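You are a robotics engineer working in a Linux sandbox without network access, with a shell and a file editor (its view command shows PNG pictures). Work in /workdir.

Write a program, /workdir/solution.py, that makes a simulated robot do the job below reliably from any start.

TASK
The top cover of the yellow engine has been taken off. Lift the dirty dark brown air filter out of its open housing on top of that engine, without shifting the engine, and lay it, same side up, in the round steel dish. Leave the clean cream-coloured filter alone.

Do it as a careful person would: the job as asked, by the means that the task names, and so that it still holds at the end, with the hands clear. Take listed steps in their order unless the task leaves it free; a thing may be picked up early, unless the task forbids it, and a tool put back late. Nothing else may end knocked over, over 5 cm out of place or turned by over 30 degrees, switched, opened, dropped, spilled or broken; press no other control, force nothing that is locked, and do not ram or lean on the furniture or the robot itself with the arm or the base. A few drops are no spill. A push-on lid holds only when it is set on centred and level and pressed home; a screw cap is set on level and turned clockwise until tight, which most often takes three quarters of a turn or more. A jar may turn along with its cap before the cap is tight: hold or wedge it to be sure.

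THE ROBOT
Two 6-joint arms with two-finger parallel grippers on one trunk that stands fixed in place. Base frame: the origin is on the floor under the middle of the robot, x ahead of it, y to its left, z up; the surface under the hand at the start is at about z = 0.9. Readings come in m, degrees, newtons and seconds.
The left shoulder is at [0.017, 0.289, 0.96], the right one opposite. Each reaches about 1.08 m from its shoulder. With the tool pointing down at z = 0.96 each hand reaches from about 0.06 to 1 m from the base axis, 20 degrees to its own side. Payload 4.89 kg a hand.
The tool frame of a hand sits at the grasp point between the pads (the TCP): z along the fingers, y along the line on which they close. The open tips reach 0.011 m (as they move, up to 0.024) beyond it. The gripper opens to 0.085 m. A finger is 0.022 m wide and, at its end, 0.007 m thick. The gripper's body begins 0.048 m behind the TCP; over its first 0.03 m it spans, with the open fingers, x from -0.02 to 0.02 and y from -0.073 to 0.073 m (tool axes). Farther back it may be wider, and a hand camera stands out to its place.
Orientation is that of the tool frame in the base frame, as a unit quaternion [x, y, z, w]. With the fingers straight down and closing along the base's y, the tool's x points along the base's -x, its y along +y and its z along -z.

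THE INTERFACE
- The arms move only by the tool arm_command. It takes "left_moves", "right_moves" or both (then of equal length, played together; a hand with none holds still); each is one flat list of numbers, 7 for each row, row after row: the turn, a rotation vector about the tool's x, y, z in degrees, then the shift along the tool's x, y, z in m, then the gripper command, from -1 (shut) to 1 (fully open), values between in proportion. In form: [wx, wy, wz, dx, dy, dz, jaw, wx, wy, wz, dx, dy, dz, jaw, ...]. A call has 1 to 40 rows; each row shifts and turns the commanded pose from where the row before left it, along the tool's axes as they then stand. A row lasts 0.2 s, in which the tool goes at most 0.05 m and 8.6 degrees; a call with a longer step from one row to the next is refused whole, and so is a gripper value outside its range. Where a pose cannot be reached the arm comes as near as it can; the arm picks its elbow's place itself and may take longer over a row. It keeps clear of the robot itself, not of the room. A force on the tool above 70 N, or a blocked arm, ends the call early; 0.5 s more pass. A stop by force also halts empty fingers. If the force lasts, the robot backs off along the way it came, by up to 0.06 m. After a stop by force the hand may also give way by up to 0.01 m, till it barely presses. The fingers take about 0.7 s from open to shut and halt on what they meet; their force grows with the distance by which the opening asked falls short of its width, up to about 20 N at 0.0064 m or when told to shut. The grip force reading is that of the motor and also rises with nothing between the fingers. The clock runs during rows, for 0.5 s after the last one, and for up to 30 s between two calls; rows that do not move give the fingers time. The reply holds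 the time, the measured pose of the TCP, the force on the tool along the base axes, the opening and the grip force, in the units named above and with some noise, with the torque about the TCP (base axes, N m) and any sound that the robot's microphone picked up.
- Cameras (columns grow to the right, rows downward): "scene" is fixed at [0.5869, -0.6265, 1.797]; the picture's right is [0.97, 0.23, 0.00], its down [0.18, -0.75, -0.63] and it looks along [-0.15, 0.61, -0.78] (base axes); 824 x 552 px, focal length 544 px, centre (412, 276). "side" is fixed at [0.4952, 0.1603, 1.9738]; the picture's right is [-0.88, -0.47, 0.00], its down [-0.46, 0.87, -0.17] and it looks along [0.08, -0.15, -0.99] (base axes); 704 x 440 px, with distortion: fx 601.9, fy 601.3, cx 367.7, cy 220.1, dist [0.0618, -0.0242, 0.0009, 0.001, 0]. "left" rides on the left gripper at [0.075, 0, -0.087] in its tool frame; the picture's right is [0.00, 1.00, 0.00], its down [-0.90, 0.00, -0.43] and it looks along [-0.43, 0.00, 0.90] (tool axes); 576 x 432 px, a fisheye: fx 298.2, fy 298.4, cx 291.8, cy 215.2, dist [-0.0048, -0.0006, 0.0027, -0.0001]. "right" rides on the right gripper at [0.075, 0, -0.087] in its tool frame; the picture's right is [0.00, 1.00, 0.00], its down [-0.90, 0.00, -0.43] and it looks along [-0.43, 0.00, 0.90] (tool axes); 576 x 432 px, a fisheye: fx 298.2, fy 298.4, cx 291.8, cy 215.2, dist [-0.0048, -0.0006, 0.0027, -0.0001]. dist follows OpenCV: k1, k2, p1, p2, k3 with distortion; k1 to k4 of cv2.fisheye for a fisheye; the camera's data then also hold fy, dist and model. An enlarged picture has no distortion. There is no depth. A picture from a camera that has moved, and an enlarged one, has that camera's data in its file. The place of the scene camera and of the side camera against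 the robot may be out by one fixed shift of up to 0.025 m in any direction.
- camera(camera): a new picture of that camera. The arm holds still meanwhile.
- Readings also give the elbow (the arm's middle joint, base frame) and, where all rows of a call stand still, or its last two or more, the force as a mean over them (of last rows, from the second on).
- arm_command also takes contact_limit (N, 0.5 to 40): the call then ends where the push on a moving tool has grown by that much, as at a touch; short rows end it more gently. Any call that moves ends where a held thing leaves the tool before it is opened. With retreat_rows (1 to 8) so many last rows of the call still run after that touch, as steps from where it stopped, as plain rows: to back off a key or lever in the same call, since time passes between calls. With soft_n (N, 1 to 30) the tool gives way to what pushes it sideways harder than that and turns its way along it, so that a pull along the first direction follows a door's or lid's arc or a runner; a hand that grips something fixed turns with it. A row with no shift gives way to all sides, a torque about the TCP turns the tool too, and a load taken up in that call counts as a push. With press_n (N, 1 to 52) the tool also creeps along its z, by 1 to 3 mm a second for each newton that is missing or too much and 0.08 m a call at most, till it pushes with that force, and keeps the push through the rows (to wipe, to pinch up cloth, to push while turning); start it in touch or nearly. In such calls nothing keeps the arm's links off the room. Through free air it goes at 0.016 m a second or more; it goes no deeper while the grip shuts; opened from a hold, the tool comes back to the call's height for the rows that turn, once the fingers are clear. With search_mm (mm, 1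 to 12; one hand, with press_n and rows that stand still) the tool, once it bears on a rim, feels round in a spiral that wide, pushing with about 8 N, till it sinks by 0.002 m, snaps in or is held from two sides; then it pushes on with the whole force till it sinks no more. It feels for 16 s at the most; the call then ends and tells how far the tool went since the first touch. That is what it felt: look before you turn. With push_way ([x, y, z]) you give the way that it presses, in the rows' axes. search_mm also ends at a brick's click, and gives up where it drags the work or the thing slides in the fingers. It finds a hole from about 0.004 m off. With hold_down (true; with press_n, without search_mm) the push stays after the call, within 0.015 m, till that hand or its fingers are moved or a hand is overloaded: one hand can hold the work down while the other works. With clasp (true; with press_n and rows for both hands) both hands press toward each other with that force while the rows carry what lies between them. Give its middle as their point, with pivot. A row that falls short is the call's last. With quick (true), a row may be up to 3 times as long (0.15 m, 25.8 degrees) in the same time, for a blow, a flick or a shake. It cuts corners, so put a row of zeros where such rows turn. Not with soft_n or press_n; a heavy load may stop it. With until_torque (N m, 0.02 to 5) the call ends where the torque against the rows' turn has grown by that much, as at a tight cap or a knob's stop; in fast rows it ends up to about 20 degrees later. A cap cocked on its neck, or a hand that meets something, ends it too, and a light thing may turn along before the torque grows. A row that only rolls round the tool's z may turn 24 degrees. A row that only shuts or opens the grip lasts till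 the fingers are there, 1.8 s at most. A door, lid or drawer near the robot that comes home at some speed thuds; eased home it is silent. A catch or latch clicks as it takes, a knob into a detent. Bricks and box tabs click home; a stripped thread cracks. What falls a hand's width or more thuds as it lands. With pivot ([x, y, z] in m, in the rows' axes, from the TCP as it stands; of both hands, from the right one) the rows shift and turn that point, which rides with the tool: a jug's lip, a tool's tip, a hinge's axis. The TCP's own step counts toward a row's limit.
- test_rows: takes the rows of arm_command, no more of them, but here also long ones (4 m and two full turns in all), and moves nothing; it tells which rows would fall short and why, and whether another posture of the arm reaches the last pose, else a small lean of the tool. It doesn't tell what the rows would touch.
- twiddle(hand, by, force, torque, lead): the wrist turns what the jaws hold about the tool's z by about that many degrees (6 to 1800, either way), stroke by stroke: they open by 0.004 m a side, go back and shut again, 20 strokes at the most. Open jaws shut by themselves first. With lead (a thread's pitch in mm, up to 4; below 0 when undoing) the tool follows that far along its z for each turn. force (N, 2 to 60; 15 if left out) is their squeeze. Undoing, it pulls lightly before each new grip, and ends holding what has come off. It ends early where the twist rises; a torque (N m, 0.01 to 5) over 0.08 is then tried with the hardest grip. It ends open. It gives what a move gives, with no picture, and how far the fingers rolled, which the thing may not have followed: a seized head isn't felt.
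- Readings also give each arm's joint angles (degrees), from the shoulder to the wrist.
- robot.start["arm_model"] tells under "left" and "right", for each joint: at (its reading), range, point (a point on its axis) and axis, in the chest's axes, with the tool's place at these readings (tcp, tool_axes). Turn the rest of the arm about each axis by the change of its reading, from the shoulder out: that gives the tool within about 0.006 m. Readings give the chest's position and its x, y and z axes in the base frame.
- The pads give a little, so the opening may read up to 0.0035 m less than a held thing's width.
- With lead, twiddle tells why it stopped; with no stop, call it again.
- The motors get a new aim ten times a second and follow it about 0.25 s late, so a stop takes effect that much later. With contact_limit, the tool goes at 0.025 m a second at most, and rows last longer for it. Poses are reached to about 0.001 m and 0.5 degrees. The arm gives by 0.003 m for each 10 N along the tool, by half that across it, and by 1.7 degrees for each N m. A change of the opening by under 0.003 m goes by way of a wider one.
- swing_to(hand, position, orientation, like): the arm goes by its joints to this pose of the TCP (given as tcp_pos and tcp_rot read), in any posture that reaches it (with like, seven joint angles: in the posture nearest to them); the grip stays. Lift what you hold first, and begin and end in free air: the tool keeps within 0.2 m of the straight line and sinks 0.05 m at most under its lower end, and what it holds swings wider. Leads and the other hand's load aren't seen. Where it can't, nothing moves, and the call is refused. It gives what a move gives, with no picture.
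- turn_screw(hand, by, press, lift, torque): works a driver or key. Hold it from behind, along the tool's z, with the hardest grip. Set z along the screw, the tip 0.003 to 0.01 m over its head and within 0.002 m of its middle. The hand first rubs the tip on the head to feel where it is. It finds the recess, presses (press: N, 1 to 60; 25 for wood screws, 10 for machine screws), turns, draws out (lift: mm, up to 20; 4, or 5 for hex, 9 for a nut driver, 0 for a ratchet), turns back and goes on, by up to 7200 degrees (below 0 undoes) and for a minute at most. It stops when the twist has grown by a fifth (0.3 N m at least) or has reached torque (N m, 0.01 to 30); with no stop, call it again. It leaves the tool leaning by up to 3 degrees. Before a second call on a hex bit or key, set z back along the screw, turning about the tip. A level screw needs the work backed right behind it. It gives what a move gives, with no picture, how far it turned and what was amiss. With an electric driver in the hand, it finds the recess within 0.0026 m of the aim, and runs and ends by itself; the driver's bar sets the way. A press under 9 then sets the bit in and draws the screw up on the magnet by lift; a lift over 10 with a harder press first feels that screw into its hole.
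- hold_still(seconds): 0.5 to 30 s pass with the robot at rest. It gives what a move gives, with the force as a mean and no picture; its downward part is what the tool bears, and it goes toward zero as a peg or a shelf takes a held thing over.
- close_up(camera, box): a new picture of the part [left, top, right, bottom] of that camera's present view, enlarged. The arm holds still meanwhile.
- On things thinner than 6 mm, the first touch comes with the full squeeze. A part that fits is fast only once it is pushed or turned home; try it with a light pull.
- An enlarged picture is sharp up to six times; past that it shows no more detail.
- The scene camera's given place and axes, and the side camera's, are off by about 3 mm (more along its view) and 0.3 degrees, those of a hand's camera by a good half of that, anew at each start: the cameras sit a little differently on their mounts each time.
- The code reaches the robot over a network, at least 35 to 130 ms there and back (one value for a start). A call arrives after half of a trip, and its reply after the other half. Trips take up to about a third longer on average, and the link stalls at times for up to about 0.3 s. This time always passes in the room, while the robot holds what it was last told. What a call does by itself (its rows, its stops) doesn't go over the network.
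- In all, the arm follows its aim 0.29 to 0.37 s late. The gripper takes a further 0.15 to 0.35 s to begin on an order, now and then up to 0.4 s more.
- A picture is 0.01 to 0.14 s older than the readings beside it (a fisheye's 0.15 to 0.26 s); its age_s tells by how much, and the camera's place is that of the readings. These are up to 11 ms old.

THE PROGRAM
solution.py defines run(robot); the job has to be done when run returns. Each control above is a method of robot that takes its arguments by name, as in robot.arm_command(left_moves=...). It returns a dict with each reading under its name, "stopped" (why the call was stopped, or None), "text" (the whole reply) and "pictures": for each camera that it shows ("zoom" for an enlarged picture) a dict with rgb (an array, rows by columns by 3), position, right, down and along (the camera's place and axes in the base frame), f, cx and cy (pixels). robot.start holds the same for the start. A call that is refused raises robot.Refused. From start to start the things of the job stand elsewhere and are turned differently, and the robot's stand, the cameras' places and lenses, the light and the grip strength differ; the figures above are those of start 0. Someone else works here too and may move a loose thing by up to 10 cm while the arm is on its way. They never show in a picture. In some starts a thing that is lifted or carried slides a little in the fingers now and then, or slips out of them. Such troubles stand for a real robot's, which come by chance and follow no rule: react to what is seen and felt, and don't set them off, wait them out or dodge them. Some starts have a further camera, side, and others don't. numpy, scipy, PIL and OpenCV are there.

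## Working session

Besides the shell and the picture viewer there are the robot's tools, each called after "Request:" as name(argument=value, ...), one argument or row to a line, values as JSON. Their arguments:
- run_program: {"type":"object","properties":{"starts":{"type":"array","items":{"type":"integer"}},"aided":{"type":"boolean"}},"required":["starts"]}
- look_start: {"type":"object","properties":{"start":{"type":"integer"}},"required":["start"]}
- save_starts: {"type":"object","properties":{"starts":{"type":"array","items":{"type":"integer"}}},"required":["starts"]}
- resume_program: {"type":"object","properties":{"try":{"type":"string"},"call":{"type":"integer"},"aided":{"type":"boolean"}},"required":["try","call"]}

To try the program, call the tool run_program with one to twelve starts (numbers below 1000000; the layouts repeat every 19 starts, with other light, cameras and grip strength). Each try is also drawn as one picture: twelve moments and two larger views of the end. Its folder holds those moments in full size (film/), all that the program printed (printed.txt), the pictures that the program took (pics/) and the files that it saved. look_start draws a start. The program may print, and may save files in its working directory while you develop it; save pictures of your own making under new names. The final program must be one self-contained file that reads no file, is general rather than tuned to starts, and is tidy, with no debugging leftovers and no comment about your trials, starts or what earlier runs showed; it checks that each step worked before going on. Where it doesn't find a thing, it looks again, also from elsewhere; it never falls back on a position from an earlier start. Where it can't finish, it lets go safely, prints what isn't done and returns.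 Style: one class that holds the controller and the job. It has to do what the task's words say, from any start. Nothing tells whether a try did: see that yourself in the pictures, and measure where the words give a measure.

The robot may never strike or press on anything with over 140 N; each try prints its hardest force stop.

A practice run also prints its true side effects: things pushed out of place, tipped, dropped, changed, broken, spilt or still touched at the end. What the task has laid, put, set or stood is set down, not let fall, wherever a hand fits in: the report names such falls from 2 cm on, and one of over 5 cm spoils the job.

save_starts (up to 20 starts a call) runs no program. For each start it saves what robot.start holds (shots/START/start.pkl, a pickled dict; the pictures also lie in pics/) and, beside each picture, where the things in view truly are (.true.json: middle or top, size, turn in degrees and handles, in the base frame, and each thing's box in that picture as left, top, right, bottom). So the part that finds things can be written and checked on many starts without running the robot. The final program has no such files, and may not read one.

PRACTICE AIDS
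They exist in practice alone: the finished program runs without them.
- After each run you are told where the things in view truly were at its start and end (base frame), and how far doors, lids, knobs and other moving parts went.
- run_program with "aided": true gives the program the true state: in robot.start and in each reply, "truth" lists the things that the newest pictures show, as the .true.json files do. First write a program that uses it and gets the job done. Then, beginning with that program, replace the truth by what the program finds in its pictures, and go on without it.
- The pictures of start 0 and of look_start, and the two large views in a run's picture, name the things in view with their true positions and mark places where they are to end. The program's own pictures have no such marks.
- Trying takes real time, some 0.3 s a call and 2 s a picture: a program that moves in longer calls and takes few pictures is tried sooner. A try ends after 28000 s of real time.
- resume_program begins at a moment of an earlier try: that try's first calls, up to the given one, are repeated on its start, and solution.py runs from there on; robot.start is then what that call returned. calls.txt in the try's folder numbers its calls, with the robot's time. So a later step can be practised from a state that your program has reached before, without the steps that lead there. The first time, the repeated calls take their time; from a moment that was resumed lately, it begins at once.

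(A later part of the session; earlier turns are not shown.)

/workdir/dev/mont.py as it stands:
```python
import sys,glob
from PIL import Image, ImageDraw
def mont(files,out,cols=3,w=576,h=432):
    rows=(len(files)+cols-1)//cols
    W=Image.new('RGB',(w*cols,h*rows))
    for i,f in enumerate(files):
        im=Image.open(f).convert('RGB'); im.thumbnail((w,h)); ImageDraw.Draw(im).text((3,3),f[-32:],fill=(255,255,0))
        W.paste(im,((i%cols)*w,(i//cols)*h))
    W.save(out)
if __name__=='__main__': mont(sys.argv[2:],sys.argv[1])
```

Request:
run_program(
  starts=[0,1,2,3,4,5,6,7],
  aided=true,
)

```text
start 0: the program ran to its end; ended at 26 s after 24 calls; force stops 0; side effects: none; picture: runs/003_start0/film.png
truly, at the start (base frame, m): dirty air filter middle [0.707, 0.19, 1.081], turned -90.0 degrees; steel parts dish middle [0.448, -0.296, 0.921], turned 82.0 degrees; spray button middle [0.501, 0.267, 1.102], slid to -0.0 (shut 0.0, open 0.003); penetrating oil spray middle [0.501, 0.267, 0.998], turned -28.0 degrees; small washer middle [0.662, 0.381, 1.09], turned -90.0 degrees; steel shim plate middle [0.661, 0.379, 1.087], turned -90.0 degrees; small washer middle [0.665, 0.402, 1.09], turned -90.0 degrees; yellow two-stroke engine middle [0.708, 0.236, 0.999], turned -90.0 degrees; flywheel middle [0.781, 0.17, 0.98], turned to -0.0 degrees (shut 0.0, open 360.0); nylon door glide middle [0.58, -0.135, 0.916], turned -90.0 degrees; timber block middle [0.719, 0.34, 0.954], turned -90.0 degrees
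truly, at the end (base frame, m): dirty air filter middle [0.448, -0.296, 0.924], turned -142.0 degrees; steel parts dish middle [0.448, -0.296, 0.921], turned 82.0 degrees; bent rail middle [0.563, -0.38, 0.91], turned to 18.0 degrees (shut -30.0, open 28.0); pinched door track middle [0.565, -0.38, 0.908], turned -90.0 degrees; nylon door glide middle [0.58, -0.135, 0.916], turned -90.0 degrees; large flat screwdriver middle [0.647, -0.202, 0.914], turned -86.0 degrees; air filter cover middle [0.37, -0.55, 0.927], turned -90.0 degrees; hammer middle [0.7, -0.499, 0.916], turned 82.0 degrees; new spark plug middle [0.793, -0.3, 0.91], turned -90.0 degrees; clean air filter middle [0.76, -0.12, 0.91], turned -85.0 degrees
truly, parts that move: spray button slides from 0 (shut) to 3 (open) mm: -0 at the start, -0 to -0 on the way, -0 at the end; flywheel turns from 0 (shut) to 360 (open) degrees: -0 at the start, -0 to -0 on the way, -0 at the end; bent rail turns from -30 (shut) to 28 (open) degrees: 18 at the start, 18 to 18 on the way, 18 at the end
 | 0.0  [0.4501, 0.1495, 1.2462] [-0.2, 0.1, -1.0] 0.085 0.1 []
go right [ 0.2  -0.7   1.28] | 3.3 stopped in row 14 (right hand): the arm was blocked; the commanded pos [0.45, 0.1495, 1.2463] [0.9, -0.2, -0.7] 0.085 0.1 []
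go left [0.637 0.19  1.191] | 5.0  [0.6386, 0.1887, 1.1917] [0.5, 0.3, 0.0] 0.085 0.0 []
cam left {'dirty': ([0.707, 0.19, 1.081], -90.0, 0), 'steel': ([0.448, -0.296, 0.921], 82.0, 0)}
go left [0.707 0.19  1.126] | 6.5  [0.707, 0.1913, 1.1266] [0.6, 0.0, 0.5] 0.085 0.0 []
cam left {'dirty': ([0.707, 0.19, 1.081], -90.0, 0), 'steel': ([0.448, -0.296, 0.921], 82.0, 0)}
go left [0.707 0.19  1.126] | 7.6  [0.7061, 0.1891, 1.1259] [-0.7, -0.2, -0.2] 0.085 0.0 []
go left [0.707  0.19   1.0927] | 9.6  [0.706, 0.1912, 1.091] [-0.1, -0.1, -0.1] 0.085 0.1 []
grip -1 | 11.6  [0.7057, 0.1911, 1.0941] [0.0, -0.5, 7.0] 0.0642 20.0 []
cam left {'dirty': ([0.707, 0.191, 1.081], -90.0, 0), 'steel': ([0.448, -0.296, 0.921], 82.0, 0)}
go left [0.697 0.19  1.135] | 13.1  [0.6976, 0.1892, 1.1318] [-0.2, 0.1, 0.3] 0.0642 19.9 []
cam left {'dirty': ([0.699, 0.189, 1.119], -90.0, 0), 'steel': ([0.448, -0.296, 0.921], 82.0, 0)}
go left [ 0.6035 -0.0042  1.135 ] | 15.7  [0.6041, -0.0033, 1.1342] [0.8, 0.5, 0.3] 0.0642 19.4 []
cam left {'dirty': ([0.605, -0.004, 1.121], -116.0, 0), 'steel': ([0.448, -0.296, 0.921], 82.0, 0)}
go left [ 0.448 -0.296  1.02 ] | 19.0  [0.4482, -0.299, 1.0207] [0.2, 0.0, 0.1] 0.0642 19.8 []
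cam left {'dirty': ([0.449, -0.3, 1.002], -142.0, 2), 'steel': ([0.448, -0.296, 0.921], 82.0, 0)}
cam scene {'dirty': ([0.449, -0.3, 1.002], -142.0, 2), 'steel': ([0.448, -0.296, 0.921], 82.0, 0)}
go left [ 0.448 -0.296  0.975] | 20.4  [0.4496, -0.2954, 0.9738] [0.1, -0.2, -0.5] 0.0642 20.1 []
cam left {'dirty': ([0.45, -0.296, 0.955], -142.0, 2), 'steel': ([0.448, -0.296, 0.921], 82.0, 0)}
go left [ 0.448 -0.296  0.915] | 22.8 stopped in row 5 (left hand): the force on the tool changed by as much [0.4477, -0.295, 0.9431] [1.3, 0.2, -0.1] 0.0642 19.8 []
cam left {'dirty': ([0.448, -0.296, 0.925], -142.0, 1), 'steel': ([0.448, -0.296, 0.921], 82.0, 0)}
grip 0.85 | 24.3  [0.4475, -0.2948, 0.9435] [-0.2, 0.7, -0.4] 0.0792 0.1 []
go left [ 0.448 -0.296  1.02 ] | 25.4  [0.4484, -0.2955, 1.0202] [0.0, -0.8, 0.2] 0.0792 0.1 []
cam left {'dirty': ([0.448, -0.296, 0.924], -142.0, 0), 'steel': ([0.448, -0.296, 0.921], 82.0, 0)}
cam scene {'dirty': ([0.448, -0.296, 0.924], -142.0, 0), 'steel': ([0.448, -0.296, 0.921], 82.0, 0)}

start 1: the program ran to its end; ended at 28 s after 29 calls; force stops 0; side effects: none; picture: runs/003_start1/film.png
truly, at the start (base frame, m): dirty air filter middle [0.707, 0.19, 1.081], turned -90.0 degrees; steel parts dish middle [0.378, -0.064, 0.921], turned 161.0 degrees; spray button middle [0.501, 0.267, 1.102], slid to -0.0 (shut 0.0, open 0.003); penetrating oil spray middle [0.501, 0.267, 0.998], turned -28.0 degrees; nylon door glide middle [0.58, -0.135, 0.916], turned -90.0 degrees
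truly, at the end (base frame, m): dirty air filter middle [0.541, 0.082, 0.91], turned -114.0 degrees; steel parts dish middle [0.378, -0.064, 0.921], turned 161.0 degrees; nylon door glide middle [0.58, -0.135, 0.916], turned -90.0 degrees; spray button middle [0.501, 0.267, 1.102], slid to -0.0 (shut 0.0, open 0.003); penetrating oil spray middle [0.501, 0.267, 0.998], turned -28.0 degrees; large flat screwdriver middle [0.647, -0.203, 0.914], turned -86.0 degrees; yellow two-stroke engine middle [0.708, 0.236, 0.999], turned -90.0 degrees; clean air filter middle [0.76, -0.12, 0.91], turned -85.0 degrees; flywheel middle [0.781, 0.17, 0.98], turned to -0.0 degrees (shut 0.0, open 360.0); air filter cover middle [0.37, -0.55, 0.927], turned -90.0 degrees; steel shim plate middle [0.661, 0.379, 1.087], turned -90.0 degrees; timber block middle [0.719, 0.34, 0.954], turned -90.0 degrees; bent rail middle [0.563, -0.38, 0.91], turned to 18.0 degrees (shut -30.0, open 28.0); pinched door track middle [0.565, -0.38, 0.908], turned -90.0 degrees; bottle cap middle [0.89, -0.09, 1.085], turned -90.0 degrees
truly, parts that move: spray button slides from 0 (shut) to 3 (open) mm: -0 at the start, -0 to -0 on the way, -0 at the end; flywheel turns from 0 (shut) to 360 (open) degrees: -0 at the start, -0 to -0 on the way, -0 at the end; bent rail turns from -30 (shut) to 28 (open) degrees: 18 at the start, 18 to 18 on the way, 18 at the end
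718, 0.263, 1.081], -90.0, 0), 'steel': ([0.378, -0.064, 0.921], 161.0, 0)}
MOVED [0.011 0.073 0.   ] 0.0
go left [0.718 0.263 1.126] | 9.5  [0.7181, 0.2635, 1.1267] [0.4, 0.4, -0.1] 0.085 0.0 []
cam left {'dirty': ([0.718, 0.263, 1.081], -90.0, 0), 'steel': ([0.378, -0.064, 0.921], 161.0, 0)}
go left [0.718 0.263 1.126] | 10.5  [0.718, 0.2635, 1.1262] [0.2, -0.1, 0.4] 0.085 0.1 []
go left [0.718  0.263  1.0927] | 12.7 stopped in row 4 (left hand): the force on the tool changed by as much [0.7186, 0.2634, 1.0977] [0.2, 0.3, 0.4] 0.085 0.0 []
TOUCH
cam left {'dirty': ([0.718, 0.263, 1.081], -90.0, 0), 'steel': ([0.378, -0.064, 0.921], 161.0, 0)}
go left [0.7186 0.2634 1.0987] | 13.7  [0.7183, 0.2636, 1.0989] [-0.6, 0.5, 0.3] 0.085 0.1 []
go left [0.7186 0.2494 1.0987] | 15.0  [0.7181, 0.2505, 1.0998] [-0.8, -0.2, 1.5] 0.085 0.0 []
cam left {'dirty': ([0.718, 0.261, 1.081], -90.0, 0), 'steel': ([0.378, -0.064, 0.921], 161.0, 0)}
go left [0.7186 0.2494 1.0927] | 16.1  [0.7187, 0.2488, 1.0925] [0.2, -0.2, -0.4] 0.085 0.1 []
cam left {'dirty': ([0.718, 0.259, 1.081], -90.0, 0), 'steel': ([0.378, -0.064, 0.921], 161.0, 0)}
grip -1 | 18.3  [0.7182, 0.2485, 1.094] [-0.2, 0.0, 4.5] 0.0639 20.4 []
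cam left {'dirty': ([0.718, 0.249, 1.081], -90.0, 0), 'steel': ([0.378, -0.064, 0.921], 161.0, 0)}
go left [0.7086 0.2494 1.135 ] | 19.7  [0.7091, 0.2497, 1.1335] [-0.8, -0.3, 0.4] 0.0639 20.7 []
cam left {'dirty': ([0.709, 0.25, 1.12], -90.0, 1), 'steel': ([0.378, -0.064, 0.921], 161.0, 0)}
go left [0.5567 0.1004 1.135 ] | 22.1  [0.5566, 0.0998, 1.1329] [-0.1, -0.7, -1.0] 0.0639 20.5 []
cam left {'dirty': ([0.556, 0.1, 1.12], -112.0, 0), 'steel': ([0.378, -0.064, 0.921], 161.0, 0)}
go left [ 0.378 -0.064  1.02 ] | 24.0 stopped in row 7 (left hand): the held thing left the tool; the comman [0.4586, 0.0119, 1.0727] [0.1, -1.2, 0.1] 0.0 15.7 ['heard']
LOST : [[1.0, 0.0, 0.0002], [0.0, 1.0, -0.0001], [-0.0002, 0.0001, 1.0]]
heard: thud
stops so far: 1
stopped in row 7 (left hand): the held thing left the tool; the commanded pose is now the measured one
 | 25.6  [0.459, 0.0123, 1.0732] [-0.5, 0.0, -0.2] 0.0 15.7 []
cam left {'dirty': ([0.541, 0.082, 0.91], -114.0, 0), 'steel': ([0.378, -0.064, 0.921], 161.0, 0)}
cam scene {'dirty': ([0.541, 0.082, 0.91], -114.0, 0), 'steel': ([0.378, -0.064, 0.921], 161.0, 0)}
grip 1 | 27.6  [0.459, 0.0119, 1.0735] [-1.0, 0.6, 0.2] 0.0853 0.2 []
cam left {'dirty': ([0.541, 0.082, 0.91], -114.0, 0), 'steel': ([0.378, -0.064, 0.921], 161.0, 0)}

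start 2: the program ran to its end; ended at 27 s after 24 calls; force stops 0; side effects: none; picture: runs/003_start2/film.png
truly, at the start (base frame, m): dirty air filter middle [0.757, 0.19, 1.081], turned -90.0 degrees; steel parts dish middle [0.414, -0.046, 0.921], turned 94.0 degrees; spray button middle [0.551, 0.267, 1.102], slid to -0.0 (shut 0.0, open 0.003); penetrating oil spray middle [0.551, 0.267, 0.998], turned -28.0 degrees
truly, at the end (base frame, m): dirty air filter middle [0.414, -0.047, 0.924], turned -130.0 degrees; steel parts dish middle [0.414, -0.046, 0.921], turned 94.0 degrees; nylon door glide middle [0.63, -0.135, 0.916], turned -90.0 degrees; large flat screwdriver middle [0.697, -0.203, 0.914], turned -86.0 degrees; penetrating oil spray middle [0.551, 0.267, 0.998], turned -28.0 degrees; spray button middle [0.551, 0.267, 1.102], slid to -0.0 (shut 0.0, open 0.003); bent rail middle [0.613, -0.38, 0.91], turned to 18.0 degrees (shut -30.0, open 28.0); pinched door track middle [0.615, -0.38, 0.908], turned -90.0 degrees; clean air filter middle [0.81, -0.12, 0.91], turned -85.0 degrees; yellow two-stroke engine middle [0.758, 0.236, 0.999], turned -90.0 degrees; air filter cover middle [0.42, -0.55, 0.927], turned -90.0 degrees
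truly, parts that move: spray button slides from 0 (shut) to 3 (open) mm: -0 at the start, -0 to -0 on the way, -0 at the end; flywheel turns from 0 (shut) to 360 (open) degrees: -0 at the start, -0 to -0 on the way, -0 at the end; bent rail turns from -30 (shut) to 28 (open) degrees: 18 at the start, 18 to 18 on the way, 18 at the end
 | 0.0  [0.3527, 0.1617, 1.302] [-0.1, 0.2, -0.3] 0.085 0.1 []
go right [ 0.2  -0.7   1.28] | 4.0  [0.3527, 0.1615, 1.302] [-0.2, 0.3, 0.5] 0.085 0.0 []
go left [0.687 0.19  1.191] | 6.6  [0.6855, 0.1906, 1.191] [-0.1, 0.5, 0.4] 0.085 0.1 []
cam left {'dirty': ([0.757, 0.19, 1.081], -90.0, 0), 'steel': ([0.414, -0.046, 0.921], 94.0, 0)}
go left [0.757 0.19  1.126] | 8.0  [0.7583, 0.1892, 1.1265] [-0.4, -0.1, -0.5] 0.085 0.1 []
cam left {'dirty': ([0.757, 0.19, 1.081], -90.0, 0), 'steel': ([0.414, -0.046, 0.921], 94.0, 0)}
go left [0.757 0.19  1.126] | 9.1  [0.7577, 0.1902, 1.1266] [-0.5, -0.4, -0.9] 0.085 0.0 []
go left [0.757  0.19   1.0927] | 11.2  [0.7567, 0.1908, 1.0923] [0.0, 0.3, 0.1] 0.085 0.0 []
grip -1 | 13.4  [0.7562, 0.1906, 1.0941] [-0.6, -0.2, 4.5] 0.064 39.4 []
cam left {'dirty': ([0.757, 0.191, 1.081], -90.0, 0), 'steel': ([0.414, -0.046, 0.921], 94.0, 0)}
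go left [0.747 0.19  1.135] | 14.8  [0.7479, 0.1901, 1.1326] [0.2, -0.6, 0.1] 0.064 39.6 []
cam left {'dirty': ([0.748, 0.19, 1.12], -90.0, 0), 'steel': ([0.414, -0.046, 0.921], 94.0, 0)}
go left [0.5758 0.0653 1.135 ] | 17.3  [0.5746, 0.0647, 1.1362] [0.2, 0.4, 0.1] 0.064 39.9 []
cam left {'dirty': ([0.575, 0.065, 1.123], -110.0, 1), 'steel': ([0.414, -0.046, 0.921], 94.0, 0)}
go left [ 0.414 -0.046  1.02 ] | 19.7  [0.4153, -0.0463, 1.0203] [0.0, 0.4, -0.3] 0.064 39.8 []
cam left {'dirty': ([0.415, -0.046, 1.007], -129.0, 0), 'steel': ([0.414, -0.046, 0.921], 94.0, 0)}
cam scene {'dirty': ([0.415, -0.046, 1.007], -129.0, 0), 'steel': ([0.414, -0.046, 0.921], 94.0, 0)}
go left [ 0.414 -0.046  0.975] | 21.1  [0.413, -0.0454, 0.9746] [-0.2, 0.0, 0.3] 0.064 39.7 []
cam left {'dirty': ([0.413, -0.046, 0.962], -130.0, 0), 'steel': ([0.414, -0.046, 0.921], 94.0, 0)}
go left [ 0.414 -0.046  0.915] | 23.7 stopped in row 5 (left hand): the force on the tool changed by as much [0.4142, -0.0469, 0.9371] [-0.2, 1.0, 1.5] 0.064 39.5 []
cam left {'dirty': ([0.414, -0.047, 0.924], -130.0, 0), 'steel': ([0.414, -0.046, 0.921], 94.0, 0)}
grip 0.85 | 25.2  [0.4141, -0.0469, 0.9372] [0.5, -0.1, 0.3] 0.0791 0.0 []
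go left [ 0.414 -0.046  1.02 ] | 26.5  [0.4134, -0.0443, 1.0197] [-1.2, 0.0, 0.1] 0.0791 0.0 []
cam left {'dirty': ([0.414, -0.047, 0.924], -130.0, 0), 'steel': ([0.414, -0.046, 0.921], 94.0, 0)}
cam scene {'dirty': ([0.414, -0.047, 0.924], -130.0, 0), 'steel': ([0.414, -0.046, 0.921], 94.0, 0)}

start 3: the program ran to its end; ended at 26 s after 24 calls; force stops 0; side effects: none; picture: runs/003_start3/film.png
truly, at the start (base frame, m): dirty air filter middle [0.707, 0.19, 1.081], turned -90.0 degrees; steel parts dish middle [0.33, 0.003, 0.921], turned -61.0 degrees; spray button middle [0.501, 0.267, 1.102], slid to -0.0 (shut 0.0, open 0.003); penetrating oil spray middle [0.501, 0.267, 0.998], turned -28.0 degrees; nylon door glide middle [0.58, -0.135, 0.916], turned -90.0 degrees; large flat screwdriver middle [0.647, -0.202, 0.914], turned -86.0 degrees; small washer middle [0.662, 0.381, 1.09], turned -90.0 degrees; steel shim plate middle [0.661, 0.379, 1.087], turned -90.0 degrees; small washer middle [0.665, 0.402, 1.09], turned -90.0 degrees
truly, at the end (base frame, m): dirty air filter middle [0.331, 0.003, 0.924], turned -131.0 degrees; steel parts dish middle [0.33, 0.003, 0.921], turned -60.0 degrees; nylon door glide middle [0.58, -0.135, 0.916], turned -90.0 degrees; penetrating oil spray middle [0.501, 0.267, 0.998], turned -28.0 degrees; spray button middle [0.501, 0.267, 1.102], slid to -0.0 (shut 0.0, open 0.003); large flat screwdriver middle [0.647, -0.202, 0.914], turned -86.0 degrees; air filter cover middle [0.37, -0.55, 0.927], turned -90.0 degrees; yellow two-stroke engine middle [0.708, 0.236, 0.999], turned -90.0 degrees
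truly, parts that move: spray button slides from 0 (shut) to 3 (open) mm: -0 at the start, -0 to -0 on the way, -0 at the end; flywheel turns from 0 (shut) to 360 (open) degrees: -0 at the start, -0 to -0 on the way, 0 at the end; bent rail turns from -30 (shut) to 28 (open) degrees: 18 at the start, 18 to 18 on the way, 18 at the end
 | 0.0  [0.3388, 0.1892, 1.3105] [0.6, 0.0, -1.0] 0.0852 0.0 []
go right [ 0.2  -0.7   1.28] | 3.7 stopped in row 16 (right hand): the arm was blocked; the commanded pos [0.3389, 0.1893, 1.3105] [0.2, -0.3, -0.3] 0.0852 0.0 []
go left [0.637 0.19  1.191] | 6.2  [0.6372, 0.19, 1.1916] [0.0, 0.2, -0.5] 0.0852 0.0 []
cam left {'dirty': ([0.707, 0.19, 1.081], -90.0, 0), 'steel': ([0.33, 0.003, 0.921], -61.0, 0)}
go left [0.707 0.19  1.126] | 7.6  [0.7082, 0.1903, 1.1241] [0.7, -0.1, 0.4] 0.0852 0.1 []
cam left {'dirty': ([0.707, 0.19, 1.081], -90.0, 0), 'steel': ([0.33, 0.003, 0.921], -61.0, 0)}
go left [0.707 0.19  1.126] | 8.6  [0.7071, 0.1897, 1.1265] [0.3, 0.4, 0.5] 0.0852 0.2 []
go left [0.707  0.19   1.0927] | 10.6  [0.7061, 0.1893, 1.0942] [-0.5, -0.3, 0.1] 0.0852 0.0 []
grip -1 | 12.6  [0.7057, 0.1893, 1.0944] [-0.3, 0.0, 2.7] 0.0641 26.2 []
cam left {'dirty': ([0.707, 0.189, 1.081], -90.0, 0), 'steel': ([0.33, 0.003, 0.921], -61.0, 0)}
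go left [0.697 0.19  1.135] | 14.0  [0.6979, 0.1899, 1.1337] [-1.1, -0.3, 0.4] 0.0641 26.0 []
cam left {'dirty': ([0.699, 0.19, 1.12], -90.0, 0), 'steel': ([0.33, 0.003, 0.921], -61.0, 0)}
go left [0.5099 0.0922 1.135 ] | 16.4  [0.507, 0.0929, 1.1353] [0.7, 0.5, -0.1] 0.0641 25.4 []
cam left {'dirty': ([0.508, 0.092, 1.122], -111.0, 0), 'steel': ([0.33, 0.003, 0.921], -61.0, 0)}
go left [0.33  0.003 1.02 ] | 18.9  [0.3319, 0.0031, 1.0192] [0.2, -0.4, -0.9] 0.0641 25.6 []
cam left {'dirty': ([0.333, 0.002, 1.006], -131.0, 0), 'steel': ([0.33, 0.003, 0.921], -61.0, 0)}
cam scene {'dirty': ([0.333, 0.002, 1.006], -131.0, 0), 'steel': ([0.33, 0.003, 0.921], -61.0, 0)}
go left [0.33  0.003 0.975] | 20.1  [0.3282, 0.0036, 0.9756] [0.3, -0.1, 0.1] 0.0641 25.7 []
cam left {'dirty': ([0.329, 0.003, 0.962], -131.0, 0), 'steel': ([0.33, 0.003, 0.921], -61.0, 0)}
go left [0.33  0.003 0.915] | 22.8 stopped in row 6 (left hand): the force on the tool changed by as much [0.3306, 0.0033, 0.9372] [0.9, -0.4, 1.3] 0.0641 25.4 []
cam left {'dirty': ([0.331, 0.003, 0.924], -131.0, 0), 'steel': ([0.33, 0.003, 0.921], -60.0, 0)}
grip 0.85 | 24.1  [0.3304, 0.0033, 0.9373] [-0.1, -0.4, -0.7] 0.0788 0.0 []
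go left [0.33  0.003 1.02 ] | 25.4  [0.3324, 0.0038, 1.0217] [0.0, 0.4, -0.4] 0.0788 0.1 []
cam left {'dirty': ([0.331, 0.003, 0.924], -131.0, 0), 'steel': ([0.33, 0.003, 0.921], -60.0, 0)}
cam scene {'dirty': ([0.331, 0.003, 0.924], -131.0, 0), 'steel': ([0.33, 0.003, 0.921], -60.0, 0)}

start 4: the program ran to its end; ended at 26 s after 24 calls; force stops 0; side effects: none; picture: runs/003_start4/film.png
truly, at the start (base frame, m): dirty air filter middle [0.757, 0.19, 1.081], turned -90.0 degrees; steel parts dish middle [0.544, 0.044, 0.921], turned 51.0 degrees; spray button middle [0.551, 0.267, 1.102], slid to -0.0 (shut 0.0, open 0.003); penetrating oil spray middle [0.551, 0.267, 0.998], turned -28.0 degrees; nylon door glide middle [0.63, -0.135, 0.916], turned -90.0 degrees
truly, at the end (base frame, m): dirty air filter middle [0.545, 0.044, 0.924], turned -115.0 degrees; steel parts dish middle [0.544, 0.044, 0.921], turned 51.0 degrees; penetrating oil spray middle [0.551, 0.267, 0.998], turned -28.0 degrees; nylon door glide middle [0.63, -0.135, 0.916], turned -90.0 degrees; spray button middle [0.551, 0.267, 1.102], slid to -0.0 (shut 0.0, open 0.003); large flat screwdriver middle [0.697, -0.202, 0.914], turned -86.0 degrees; yellow two-stroke engine middle [0.758, 0.236, 0.999], turned -90.0 degrees; flywheel middle [0.831, 0.17, 0.98], turned to 0.0 degrees (shut 0.0, open 360.0); clean air filter middle [0.81, -0.12, 0.91], turned -85.0 degrees; timber block middle [0.769, 0.34, 0.954], turned -90.0 degrees; small washer middle [0.712, 0.381, 1.09], turned -90.0 degrees; steel shim plate middle [0.711, 0.379, 1.087], turned -90.0 degrees; small washer middle [0.715, 0.402, 1.09], turned -90.0 degrees; fuel mix bottle middle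 [0.94, -0.09, 0.995], turned -90.0 degrees; bottle cap middle [0.94, -0.09, 1.085], turned -90.0 degrees; bent rail middle [0.613, -0.38, 0.91], turned to 18.0 degrees (shut -30.0, open 28.0)
truly, parts that move: spray button slides from 0 (shut) to 3 (open) mm: -0 at the start, -0 to -0 on the way, -0 at the end; flywheel turns from 0 (shut) to 360 (open) degrees: -0 at the start, -0 to -0 on the way, 0 at the end; bent rail turns from -30 (shut) to 28 (open) degrees: 18 at the start, 18 to 18 on the way, 18 at the end
 | 0.0  [0.3319, 0.2007, 1.3214] [0.4, 0.4, -1.4] 0.0853 0.1 []
go right [ 0.2  -0.7   1.28] | 4.0  [0.3319, 0.201, 1.3214] [0.8, 0.6, 0.5] 0.0853 0.1 []
go left [0.687 0.19  1.191] | 6.6  [0.6868, 0.1894, 1.1923] [-0.2, 0.0, 0.4] 0.0853 0.1 []
cam left {'dirty': ([0.757, 0.19, 1.081], -90.0, 0), 'steel': ([0.544, 0.044, 0.921], 51.0, 0)}
go left [0.757 0.19  1.126] | 8.1  [0.7575, 0.1903, 1.1255] [0.1, 0.7, 0.3] 0.0853 0.0 []
cam left {'dirty': ([0.757, 0.19, 1.081], -90.0, 0), 'steel': ([0.544, 0.044, 0.921], 51.0, 0)}
go left [0.757 0.19  1.126] | 9.1  [0.7567, 0.1903, 1.126] [0.0, 1.2, -0.1] 0.0853 0.0 []
go left [0.757  0.19   1.0927] | 11.1  [0.7569, 0.19, 1.0924] [0.0, 0.2, 0.1] 0.0853 0.1 []
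grip -1 | 13.2  [0.7577, 0.1901, 1.0941] [-0.5, 2.4, 4.8] 0.0641 41.3 []
cam left {'dirty': ([0.758, 0.19, 1.081], -90.0, 0), 'steel': ([0.544, 0.044, 0.921], 51.0, 0)}
go left [0.747 0.19  1.135] | 14.8  [0.7467, 0.1904, 1.133] [-0.4, 0.5, 0.1] 0.0641 41.7 []
cam left {'dirty': ([0.747, 0.19, 1.12], -90.0, 0), 'steel': ([0.544, 0.044, 0.921], 51.0, 0)}
go left [0.5755 0.0656 1.135 ] | 17.2  [0.5755, 0.0652, 1.1352] [0.3, 0.0, -0.3] 0.0641 41.2 []
cam left {'dirty': ([0.576, 0.065, 1.122], -103.0, 0), 'steel': ([0.544, 0.044, 0.921], 51.0, 0)}
go left [0.544 0.044 1.02 ] | 19.0  [0.5429, 0.0436, 1.0208] [0.0, -0.3, -0.4] 0.0641 41.4 []
cam left {'dirty': ([0.543, 0.044, 1.007], -115.0, 0), 'steel': ([0.544, 0.044, 0.921], 51.0, 0)}
cam scene {'dirty': ([0.543, 0.044, 1.008], -115.0, 0), 'steel': ([0.544, 0.044, 0.921], 51.0, 0)}
go left [0.544 0.044 0.975] | 20.3  [0.544, 0.044, 0.9745] [0.1, 0.2, -0.7] 0.0641 41.1 []
cam left {'dirty': ([0.544, 0.044, 0.961], -116.0, 0), 'steel': ([0.544, 0.044, 0.921], 51.0, 0)}
go left [0.544 0.044 0.915] | 23.0 stopped in row 5 (left hand): the force on the tool changed by as much [0.545, 0.0437, 0.9373] [-0.1, -0.1, 0.9] 0.0641 41.2 []
cam left {'dirty': ([0.545, 0.044, 0.924], -115.0, 0), 'steel': ([0.544, 0.044, 0.921], 51.0, 0)}
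grip 0.85 | 24.6  [0.545, 0.0437, 0.9373] [0.0, 0.7, 0.7] 0.0785 0.1 []
go left [0.544 0.044 1.02 ] | 25.9  [0.5434, 0.0444, 1.0199] [-1.2, 0.8, -0.3] 0.0785 0.0 []
cam left {'dirty': ([0.545, 0.044, 0.924], -115.0, 0), 'steel': ([0.544, 0.044, 0.921], 51.0, 0)}
cam scene {'dirty': ([0.545, 0.044, 0.924], -115.0, 0), 'steel': ([0.544, 0.044, 0.921], 51.0, 0)}

start 5: the program ran to its end; ended at 32 s after 34 calls; force stops 0; side effects: none; picture: runs/003_start5/film.png
truly, at the start (base frame, m): dirty air filter middle [0.757, 0.19, 1.081], turned -90.0 degrees; steel parts dish middle [0.381, -0.045, 0.921], turned -149.0 degrees; spray button middle [0.551, 0.267, 1.102], slid to -0.0 (shut 0.0, open 0.003); penetrating oil spray middle [0.551, 0.267, 0.998], turned -28.0 degrees; nylon door glide middle [0.63, -0.135, 0.916], turned -90.0 degrees
truly, at the end (base frame, m): dirty air filter middle [0.382, -0.046, 0.924], turned -132.0 degrees; steel parts dish middle [0.381, -0.045, 0.921], turned -149.0 degrees; nylon door glide middle [0.63, -0.135, 0.916], turned -90.0 degrees; large flat screwdriver middle [0.697, -0.203, 0.914], turned -86.0 degrees; penetrating oil spray middle [0.551, 0.267, 0.998], turned -28.0 degrees; spray button middle [0.551, 0.267, 1.102], slid to -0.0 (shut 0.0, open 0.003); bent rail middle [0.613, -0.38, 0.91], turned to 18.0 degrees (shut -30.0, open 28.0); pinched door track middle [0.615, -0.38, 0.908], turned -90.0 degrees; air filter cover middle [0.42, -0.55, 0.927], turned -90.0 degrees
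truly, parts that move: spray button slides from 0 (shut) to 3 (open) mm: -0 at the start, -0 to -0 on the way, -0 at the end; flywheel turns from 0 (shut) to 360 (open) degrees: -0 at the start, -0 to -0 on the way, 0 at the end; bent rail turns from -30 (shut) to 28 (open) degrees: 18 at the start, 18 to 18 on the way, 18 at the end
, 1.1263] [0.2, 0.5, -0.5] 0.0852 0.0 []
go left [0.763  0.254  1.0927] | 13.1 stopped in row 4 (left hand): the force on the tool changed by as much [0.7629, 0.2539, 1.0974] [-0.5, -0.5, 1.1] 0.0852 0.1 []
TOUCH
cam left {'dirty': ([0.763, 0.254, 1.081], -90.0, 0), 'steel': ([0.381, -0.045, 0.921], -149.0, 0)}
go left [0.7629 0.2539 1.0984] | 14.1  [0.7627, 0.2538, 1.0986] [1.0, 0.6, 0.2] 0.0852 0.0 []
go left [0.7629 0.2399 1.0984] | 15.4  [0.7626, 0.2399, 1.0983] [0.4, 0.4, 0.4] 0.0852 0.0 []
cam left {'dirty': ([0.763, 0.25, 1.081], -90.0, 0), 'steel': ([0.381, -0.045, 0.921], -149.0, 0)}
go left [0.7629 0.2399 1.0927] | 16.4  [0.7628, 0.2404, 1.0919] [-0.1, 0.1, -0.4] 0.0852 0.0 []
cam left {'dirty': ([0.763, 0.25, 1.081], -90.0, 0), 'steel': ([0.381, -0.045, 0.921], -149.0, 0)}
grip -1 | 18.6  [0.7628, 0.2403, 1.0938] [-0.5, 0.2, 4.0] 0.064 34.0 []
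cam left {'dirty': ([0.763, 0.24, 1.081], -90.0, 0), 'steel': ([0.381, -0.045, 0.921], -149.0, 0)}
go left [0.7529 0.2399 1.135 ] | 19.9  [0.7528, 0.2392, 1.1335] [0.5, -0.4, -1.0] 0.064 33.7 []
cam left {'dirty': ([0.753, 0.239, 1.12], -90.0, 0), 'steel': ([0.381, -0.045, 0.921], -149.0, 0)}
go left [0.5866 0.1084 1.135 ] | 22.3  [0.5874, 0.1084, 1.1341] [0.2, 0.1, 0.4] 0.064 33.8 []
cam left {'dirty': ([0.588, 0.108, 1.121], -111.0, 0), 'steel': ([0.381, -0.045, 0.921], -149.0, 0)}
go left [ 0.381 -0.045  1.02 ] | 25.2  [0.379, -0.0459, 1.0197] [-0.7, -0.1, -0.5] 0.064 33.4 []
cam left {'dirty': ([0.379, -0.046, 1.007], -132.0, 0), 'steel': ([0.381, -0.045, 0.921], -149.0, 0)}
cam scene {'dirty': ([0.379, -0.046, 1.007], -132.0, 0), 'steel': ([0.381, -0.045, 0.921], -149.0, 0)}
go left [ 0.381 -0.045  0.975] | 26.5  [0.3827, -0.0433, 0.9751] [-0.7, -0.5, 0.1] 0.064 33.5 []
cam left {'dirty': ([0.383, -0.044, 0.962], -132.0, 0), 'steel': ([0.381, -0.045, 0.921], -149.0, 0)}
go left [ 0.381 -0.045  0.915] | 29.1 stopped in row 6 (left hand): the force on the tool changed by as much [0.382, -0.0463, 0.9374] [-0.3, -0.7, 1.4] 0.064 33.1 []
cam left {'dirty': ([0.382, -0.046, 0.924], -132.0, 0), 'steel': ([0.381, -0.045, 0.921], -149.0, 0)}
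grip 0.85 | 30.5  [0.382, -0.0462, 0.9373] [-0.2, 0.3, 0.5] 0.0787 0.1 []
go left [ 0.381 -0.045  1.02 ] | 31.8  [0.3805, -0.0444, 1.0204] [-0.1, 0.3, 0.4] 0.0787 0.0 []
cam left {'dirty': ([0.382, -0.046, 0.924], -132.0, 0), 'steel': ([0.381, -0.045, 0.921], -149.0, 0)}
cam scene {'dirty': ([0.382, -0.046, 0.924], -132.0, 0), 'steel': ([0.381, -0.045, 0.921], -149.0, 0)}

start 6: the program ran to its end; ended at 28 s after 24 calls; force stops 0; side effects: none; picture: runs/003_start6/film.png
truly, at the start (base frame, m): dirty air filter middle [0.807, 0.19, 1.081], turned -90.0 degrees; steel parts dish middle [0.584, -0.01, 0.921], turned -158.0 degrees; spray button middle [0.601, 0.266, 1.102], slid to -0.0 (shut 0.0, open 0.003); penetrating oil spray middle [0.601, 0.266, 0.998], turned -28.0 degrees; small washer middle [0.762, 0.381, 1.09], turned -90.0 degrees; steel shim plate middle [0.761, 0.379, 1.087], turned -90.0 degrees; small washer middle [0.765, 0.402, 1.09], turned -90.0 degrees; brass slug middle [0.619, 0.543, 0.914], turned -106.0 degrees
truly, at the end (base frame, m): dirty air filter middle [0.583, -0.009, 0.924], turned -118.0 degrees; steel parts dish middle [0.584, -0.01, 0.921], turned -158.0 degrees; nylon door glide middle [0.68, -0.135, 0.916], turned -90.0 degrees; large flat screwdriver middle [0.747, -0.203, 0.914], turned -86.0 degrees; penetrating oil spray middle [0.601, 0.266, 0.998], turned -28.0 degrees; spray button middle [0.601, 0.266, 1.102], slid to -0.0 (shut 0.0, open 0.003); yellow two-stroke engine middle [0.808, 0.236, 0.999], turned -90.0 degrees; clean air filter middle [0.86, -0.12, 0.91], turned -85.0 degrees; flywheel middle [0.881, 0.17, 0.98], turned to -0.0 degrees (shut 0.0, open 360.0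); bent rail middle [0.663, -0.38, 0.91], turned to 18.0 degrees (shut -30.0, open 28.0); pinched door track middle [0.665, -0.38, 0.908], turned -90.0 degrees; fuel mix bottle middle [0.99, -0.09, 0.995], turned -90.0 degrees; bottle cap middle [0.99, -0.09, 1.085], turned -90.0 degrees; timber block middle [0.819, 0.34, 0.954], turned -90.0 degrees; small washer middle [0.762, 0.381, 1.09], turned -90.0 degrees; steel shim plate middle [0.761, 0.379, 1.087], turned -90.0 degrees
truly, parts that move: spray button slides from 0 (shut) to 3 (open) mm: -0 at the start, -0 to -0 on the way, -0 at the end; flywheel turns from 0 (shut) to 360 (open) degrees: -0 at the start, -0 to -0 on the way, -0 at the end; bent rail turns from -30 (shut) to 28 (open) degrees: 18 at the start, 18 to 18 on the way, 18 at the end
 | 0.0  [0.4612, 0.3186, 1.2459] [-0.2, 0.1, 0.3] 0.0854 0.1 []
go right [ 0.2  -0.7   1.28] | 4.2  [0.4613, 0.3187, 1.2458] [0.4, -0.1, -0.7] 0.0854 0.1 []
go left [0.737 0.19  1.191] | 7.4  [0.7359, 0.1916, 1.1938] [-0.4, -0.3, -0.4] 0.0854 0.1 []
cam left {'dirty': ([0.807, 0.19, 1.081], -90.0, 0), 'steel': ([0.584, -0.01, 0.921], -158.0, 0)}
go left [0.807 0.19  1.126] | 9.0  [0.8042, 0.1891, 1.1249] [0.0, 0.4, -0.3] 0.0854 0.0 []
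cam left {'dirty': ([0.807, 0.19, 1.081], -90.0, 0), 'steel': ([0.584, -0.01, 0.921], -158.0, 0)}
go left [0.807 0.19  1.126] | 10.9  [0.8081, 0.1896, 1.1257] [-0.2, -0.1, 0.3] 0.0854 0.0 []
go left [0.807  0.19   1.0927] | 12.9  [0.8088, 0.1887, 1.0921] [-0.5, 0.5, -0.1] 0.0854 0.0 []
grip -1 | 14.8  [0.8087, 0.1886, 1.0929] [0.4, -1.5, 1.1] 0.0694 21.5 []
cam left {'dirty': ([0.807, 0.188, 1.081], -90.0, 0), 'steel': ([0.584, -0.01, 0.921], -158.0, 0)}
go left [0.797 0.19  1.135] | 16.3  [0.7975, 0.1907, 1.1337] [-0.3, 0.2, -0.3] 0.0694 21.9 []
cam left {'dirty': ([0.796, 0.191, 1.122], -90.0, 1), 'steel': ([0.584, -0.01, 0.921], -158.0, 0)}
go left [0.6432 0.0431 1.135 ] | 18.7  [0.6422, 0.0418, 1.1336] [-0.6, 0.7, 0.2] 0.0694 21.4 []
cam left {'dirty': ([0.641, 0.042, 1.122], -104.0, 0), 'steel': ([0.584, -0.01, 0.921], -158.0, 0)}
go left [ 0.584 -0.01   1.02 ] | 20.6  [0.5853, -0.0099, 1.0215] [-0.1, 0.4, -0.4] 0.0694 21.4 []
cam left {'dirty': ([0.584, -0.009, 1.01], -118.0, 0), 'steel': ([0.584, -0.01, 0.921], -158.0, 0)}
cam scene {'dirty': ([0.584, -0.009, 1.01], -118.0, 0), 'steel': ([0.584, -0.01, 0.921], -158.0, 0)}
go left [ 0.584 -0.01   0.975] | 22.0  [0.585, -0.01, 0.9751] [-1.2, 0.4, -1.5] 0.0694 21.4 []
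cam left {'dirty': ([0.584, -0.009, 0.963], -118.0, 0), 'steel': ([0.584, -0.01, 0.921], -158.0, 0)}
go left [ 0.584 -0.01   0.915] | 24.7 stopped in row 6 (left hand): the force on the tool changed by as much [0.5844, -0.0095, 0.9358] [-0.5, -0.1, 0.7] 0.0694 21.3 []
cam left {'dirty': ([0.583, -0.009, 0.924], -118.0, 0), 'steel': ([0.584, -0.01, 0.921], -158.0, 0)}
grip 0.85 | 26.6  [0.5844, -0.0095, 0.9358] [0.2, 1.0, 0.0] 0.0788 0.0 []
go left [ 0.584 -0.01   1.02 ] | 27.9  [0.5832, -0.0107, 1.0203] [0.2, -0.3, 0.4] 0.0788 0.0 []
cam left {'dirty': ([0.583, -0.009, 0.924], -118.0, 0), 'steel': ([0.584, -0.01, 0.921], -158.0, 0)}
cam scene {'dirty': ([0.583, -0.009, 0.924], -118.0, 0), 'steel': ([0.584, -0.01, 0.921], -158.0, 0)}

start 7: the program ran to its end; ended at 27 s after 24 calls; force stops 0; side effects: none; picture: runs/003_start7/film.png
truly, at the start (base frame, m): dirty air filter middle [0.807, 0.24, 1.081], turned -90.0 degrees; steel parts dish middle [0.495, -0.076, 0.921], turned 25.0 degrees; spray button middle [0.601, 0.316, 1.102], slid to -0.0 (shut 0.0, open 0.003); penetrating oil spray middle [0.601, 0.316, 0.998], turned -28.0 degrees; steel shim plate middle [0.761, 0.429, 1.087], turned -90.0 degrees; small washer middle [0.765, 0.452, 1.09], turned -90.0 degrees
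truly, at the end (base frame, m): dirty air filter middle [0.496, -0.078, 0.924], turned -127.0 degrees; steel parts dish middle [0.495, -0.076, 0.921], turned 25.0 degrees; nylon door glide middle [0.68, -0.085, 0.916], turned -90.0 degrees; large flat screwdriver middle [0.747, -0.153, 0.914], turned -86.0 degrees; bent rail middle [0.663, -0.33, 0.91], turned to 18.0 degrees (shut -30.0, open 28.0); pinched door track middle [0.665, -0.33, 0.908], turned -90.0 degrees; clean air filter middle [0.86, -0.07, 0.91], turned -85.0 degrees; penetrating oil spray middle [0.601, 0.316, 0.998], turned -28.0 degrees; spray button middle [0.601, 0.316, 1.102], slid to -0.0 (shut 0.0, open 0.003); air filter cover middle [0.47, -0.5, 0.927], turned -90.0 degrees; hammer middle [0.8, -0.449, 0.916], turned 82.0 degrees
truly, parts that move: spray button slides from 0 (shut) to 3 (open) mm: -0 at the start, -0 to -0 on the way, -0 at the end; flywheel turns from 0 (shut) to 360 (open) degrees: -0 at the start, -0 to -0 on the way, 0 at the end; bent rail turns from -30 (shut) to 28 (open) degrees: 18 at the start, 18 to 18 on the way, 18 at the end
 | 0.0  [0.4241, 0.2126, 1.2459] [-0.4, 0.2, -0.6] 0.0852 0.0 []
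go right [ 0.2  -0.7   1.28] | 4.1  [0.4241, 0.2123, 1.2459] [-0.4, 0.0, -1.2] 0.0852 0.0 []
go left [0.737 0.24  1.191] | 6.5  [0.7374, 0.2404, 1.1916] [0.5, 0.2, 0.1] 0.0852 0.1 []
cam left {'dirty': ([0.807, 0.24, 1.081], -90.0, 0), 'steel': ([0.495, -0.076, 0.921], 25.0, 0)}
go left [0.807 0.24  1.126] | 8.0  [0.807, 0.2392, 1.1259] [0.3, -0.8, -0.4] 0.0852 0.1 []
cam left {'dirty': ([0.807, 0.24, 1.081], -90.0, 0), 'steel': ([0.495, -0.076, 0.921], 25.0, 0)}
go left [0.807 0.24  1.126] | 9.1  [0.8068, 0.2403, 1.125] [0.2, -0.7, -0.4] 0.0852 0.1 []
go left [0.807  0.24   1.0927] | 11.1  [0.8055, 0.2406, 1.0931] [0.2, -0.6, 0.1] 0.0852 0.0 []
grip -1 | 13.5  [0.8052, 0.2407, 1.0951] [-0.4, -0.6, 4.6] 0.0638 35.3 []
cam left {'dirty': ([0.807, 0.241, 1.081], -90.0, 0), 'steel': ([0.495, -0.076, 0.921], 25.0, 0)}
go left [0.797 0.24  1.135] | 14.9  [0.7987, 0.24, 1.1335] [0.3, 0.5, -0.4] 0.0638 35.6 []
cam left {'dirty': ([0.8, 0.24, 1.12], -90.0, 0), 'steel': ([0.495, -0.076, 0.921], 25.0, 0)}
go left [0.6524 0.0834 1.135 ] | 17.4  [0.6521, 0.084, 1.1331] [-0.3, 0.9, 0.5] 0.0638 36.0 []
cam left {'dirty': ([0.654, 0.083, 1.119], -109.0, 1), 'steel': ([0.495, -0.076, 0.921], 25.0, 0)}
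go left [ 0.495 -0.076  1.02 ] | 20.1  [0.4945, -0.0748, 1.0209] [-0.7, 0.3, -0.7] 0.0638 34.9 []
cam left {'dirty': ([0.496, -0.076, 1.007], -127.0, 0), 'steel': ([0.495, -0.076, 0.921], 25.0, 0)}
cam scene {'dirty': ([0.496, -0.076, 1.007], -127.0, 0), 'steel': ([0.495, -0.076, 0.921], 25.0, 0)}
go left [ 0.495 -0.076  0.975] | 21.5  [0.496, -0.0758, 0.9764] [0.5, 0.0, 0.1] 0.0638 35.2 []
cam left {'dirty': ([0.498, -0.077, 0.962], -127.0, 0), 'steel': ([0.495, -0.076, 0.921], 25.0, 0)}
go left [ 0.495 -0.076  0.915] | 24.1 stopped in row 6 (left hand): the force on the tool changed by as much [0.4942, -0.0766, 0.9379] [0.0, -0.8, 1.3] 0.0638 34.8 []
cam left {'dirty': ([0.495, -0.078, 0.924], -127.0, 0), 'steel': ([0.495, -0.076, 0.921], 25.0, 0)}
grip 0.85 | 25.6  [0.4943, -0.0778, 0.9382] [0.1, 0.2, 0.1] 0.0789 0.1 []
go left [ 0.495 -0.076  1.02 ] | 26.9  [0.4944, -0.0752, 1.0191] [-0.5, 0.7, 0.6] 0.0789 0.0 []
cam left {'dirty': ([0.496, -0.078, 0.924], -127.0, 0), 'steel': ([0.495, -0.076, 0.921], 25.0, 0)}
cam scene {'dirty': ([0.496, -0.078, 0.924], -127.0, 0), 'steel': ([0.495, -0.076, 0.921], 25.0, 0)}
```

```bash
cd /workdir; ls runs/003_start1/pics/*.png runs/003_start4/pics/*.png | xargs -n1 basename | tr '\n' ' '; A=($(ls runs/003_start1/pics/*left.png)); B=($(ls runs/003_start4/pics/*left.png)); python3 dev/mont.py pics/m.png ${A[3]} ${A[-2]} ${A[-1]} ${B[1]} ${B[5]} ${B[6]} ${B[7]} ${B[8]} ${B[9]}; grep -A3 -h "MOVED" runs/003_start{1,5}/printed.txt | cut -c1-150; grep -B4 -h "MOVED" runs/003_start{1,5}/printed.txt | cut -c1-150
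```

```text
000_left.png 000_right.png 000_scene.png 000_side.png 004_left.png 006_left.png 008_left.png 010_left.png 014_left.png 017_left.png 019_left.png 022_left.png 024_left.png 026_left.png 030_left.png 031_scene.png 033_left.png 000_left.png 000_right.png 000_scene.png 000_side.png 004_left.png 006_left.png 011_left.png 013_left.png 015_left.png 018_left.png 019_scene.png 021_left.png 023_left.png 027_left.png 028_scene.png MOVED [0.01  0.071 0.   ] 0.0
go left [0.717 0.261 1.126] | 8.5  [0.7182, 0.2597, 1.1257] [0.2, 0.2, -0.1] 0.085 0.0 []
cam left {'dirty': ([0.718, 0.263, 1.081], -90.0, 0), 'steel': ([0.378, -0.064, 0.921], 161.0, 0)}
MOVED [0.011 0.073 0.   ] 0.0
go left [0.718 0.263 1.126] | 9.5  [0.7181, 0.2635, 1.1267] [0.4, 0.4, -0.1] 0.085 0.0 []
cam left {'dirty': ([0.718, 0.263, 1.081], -90.0, 0), 'steel': ([0.378, -0.064, 0.921], 161.0, 0)}
go left [0.718 0.263 1.126] | 10.5  [0.718, 0.2635, 1.1262] [0.2, -0.1, 0.4] 0.085 0.1 []
--
MOVED [0.006 0.062 0.   ] 0.0
go left [0.763 0.252 1.126] | 9.0  [0.7632, 0.2523, 1.1243] [0.1, -0.3, -0.5] 0.0852 0.0 []
cam left {'dirty': ([0.763, 0.254, 1.081], -90.0, 0), 'steel': ([0.381, -0.045, 0.921], -149.0, 0)}
MOVED [0.006 0.064 0.   ] 0.0
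go left [0.763 0.254 1.126] | 10.0  [0.7625, 0.2543, 1.1266] [-0.1, -0.6, -0.5] 0.0852 0.0 []
cam left {'dirty': ([0.763, 0.254, 1.081], -90.0, 0), 'steel': ([0.381, -0.045, 0.921], -149.0, 0)}
go left [0.763 0.254 1.126] | 11.0  [0.763, 0.2534, 1.1263] [0.2, 0.5, -0.5] 0.0852 0.0 []
go left [0.637 0.19  1.191] | 6.0  [0.6369, 0.1895, 1.1909] [0.1, -0.5, -0.5] 0.085 0.0 []
cam left {'dirty': ([0.707, 0.19, 1.081], -90.0, 0), 'steel': ([0.378, -0.064, 0.921], 161.0, 0)}
go left [0.707 0.19  1.126] | 7.3  [0.7066, 0.1899, 1.125] [-1.0, 0.7, 0.0] 0.085 0.2 []
cam left {'dirty': ([0.717, 0.261, 1.081], -90.0, 0), 'steel': ([0.378, -0.064, 0.921], 161.0, 0)}
MOVED [0.01  0.071 0.   ] 0.0
go left [0.717 0.261 1.126] | 8.5  [0.7182, 0.2597, 1.1257] [0.2, 0.2, -0.1] 0.085 0.0 []
cam left {'dirty': ([0.718, 0.263, 1.081], -90.0, 0), 'steel': ([0.378, -0.064, 0.921], 161.0, 0)}
MOVED [0.011 0.073 0.   ] 0.0
--
go left [0.687 0.19  1.191] | 6.5  [0.688, 0.1896, 1.1912] [-0.3, 0.8, 0.3] 0.0852 0.0 []
cam left {'dirty': ([0.757, 0.19, 1.081], -90.0, 0), 'steel': ([0.381, -0.045, 0.921], -149.0, 0)}
go left [0.757 0.19  1.126] | 7.9  [0.7561, 0.1908, 1.1268] [-0.5, -0.2, 0.1] 0.0852 0.1 []
cam left {'dirty': ([0.763, 0.252, 1.081], -90.0, 0), 'steel': ([0.381, -0.045, 0.921], -149.0, 0)}
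MOVED [0.006 0.062 0.   ] 0.0
go left [0.763 0.252 1.126] | 9.0  [0.7632, 0.2523, 1.1243] [0.1, -0.3, -0.5] 0.0852 0.0 []
cam left {'dirty': ([0.763, 0.254, 1.081], -90.0, 0), 'steel': ([0.381, -0.045, 0.921], -149.0, 0)}
MOVED [0.006 0.064 0.   ] 0.0
```

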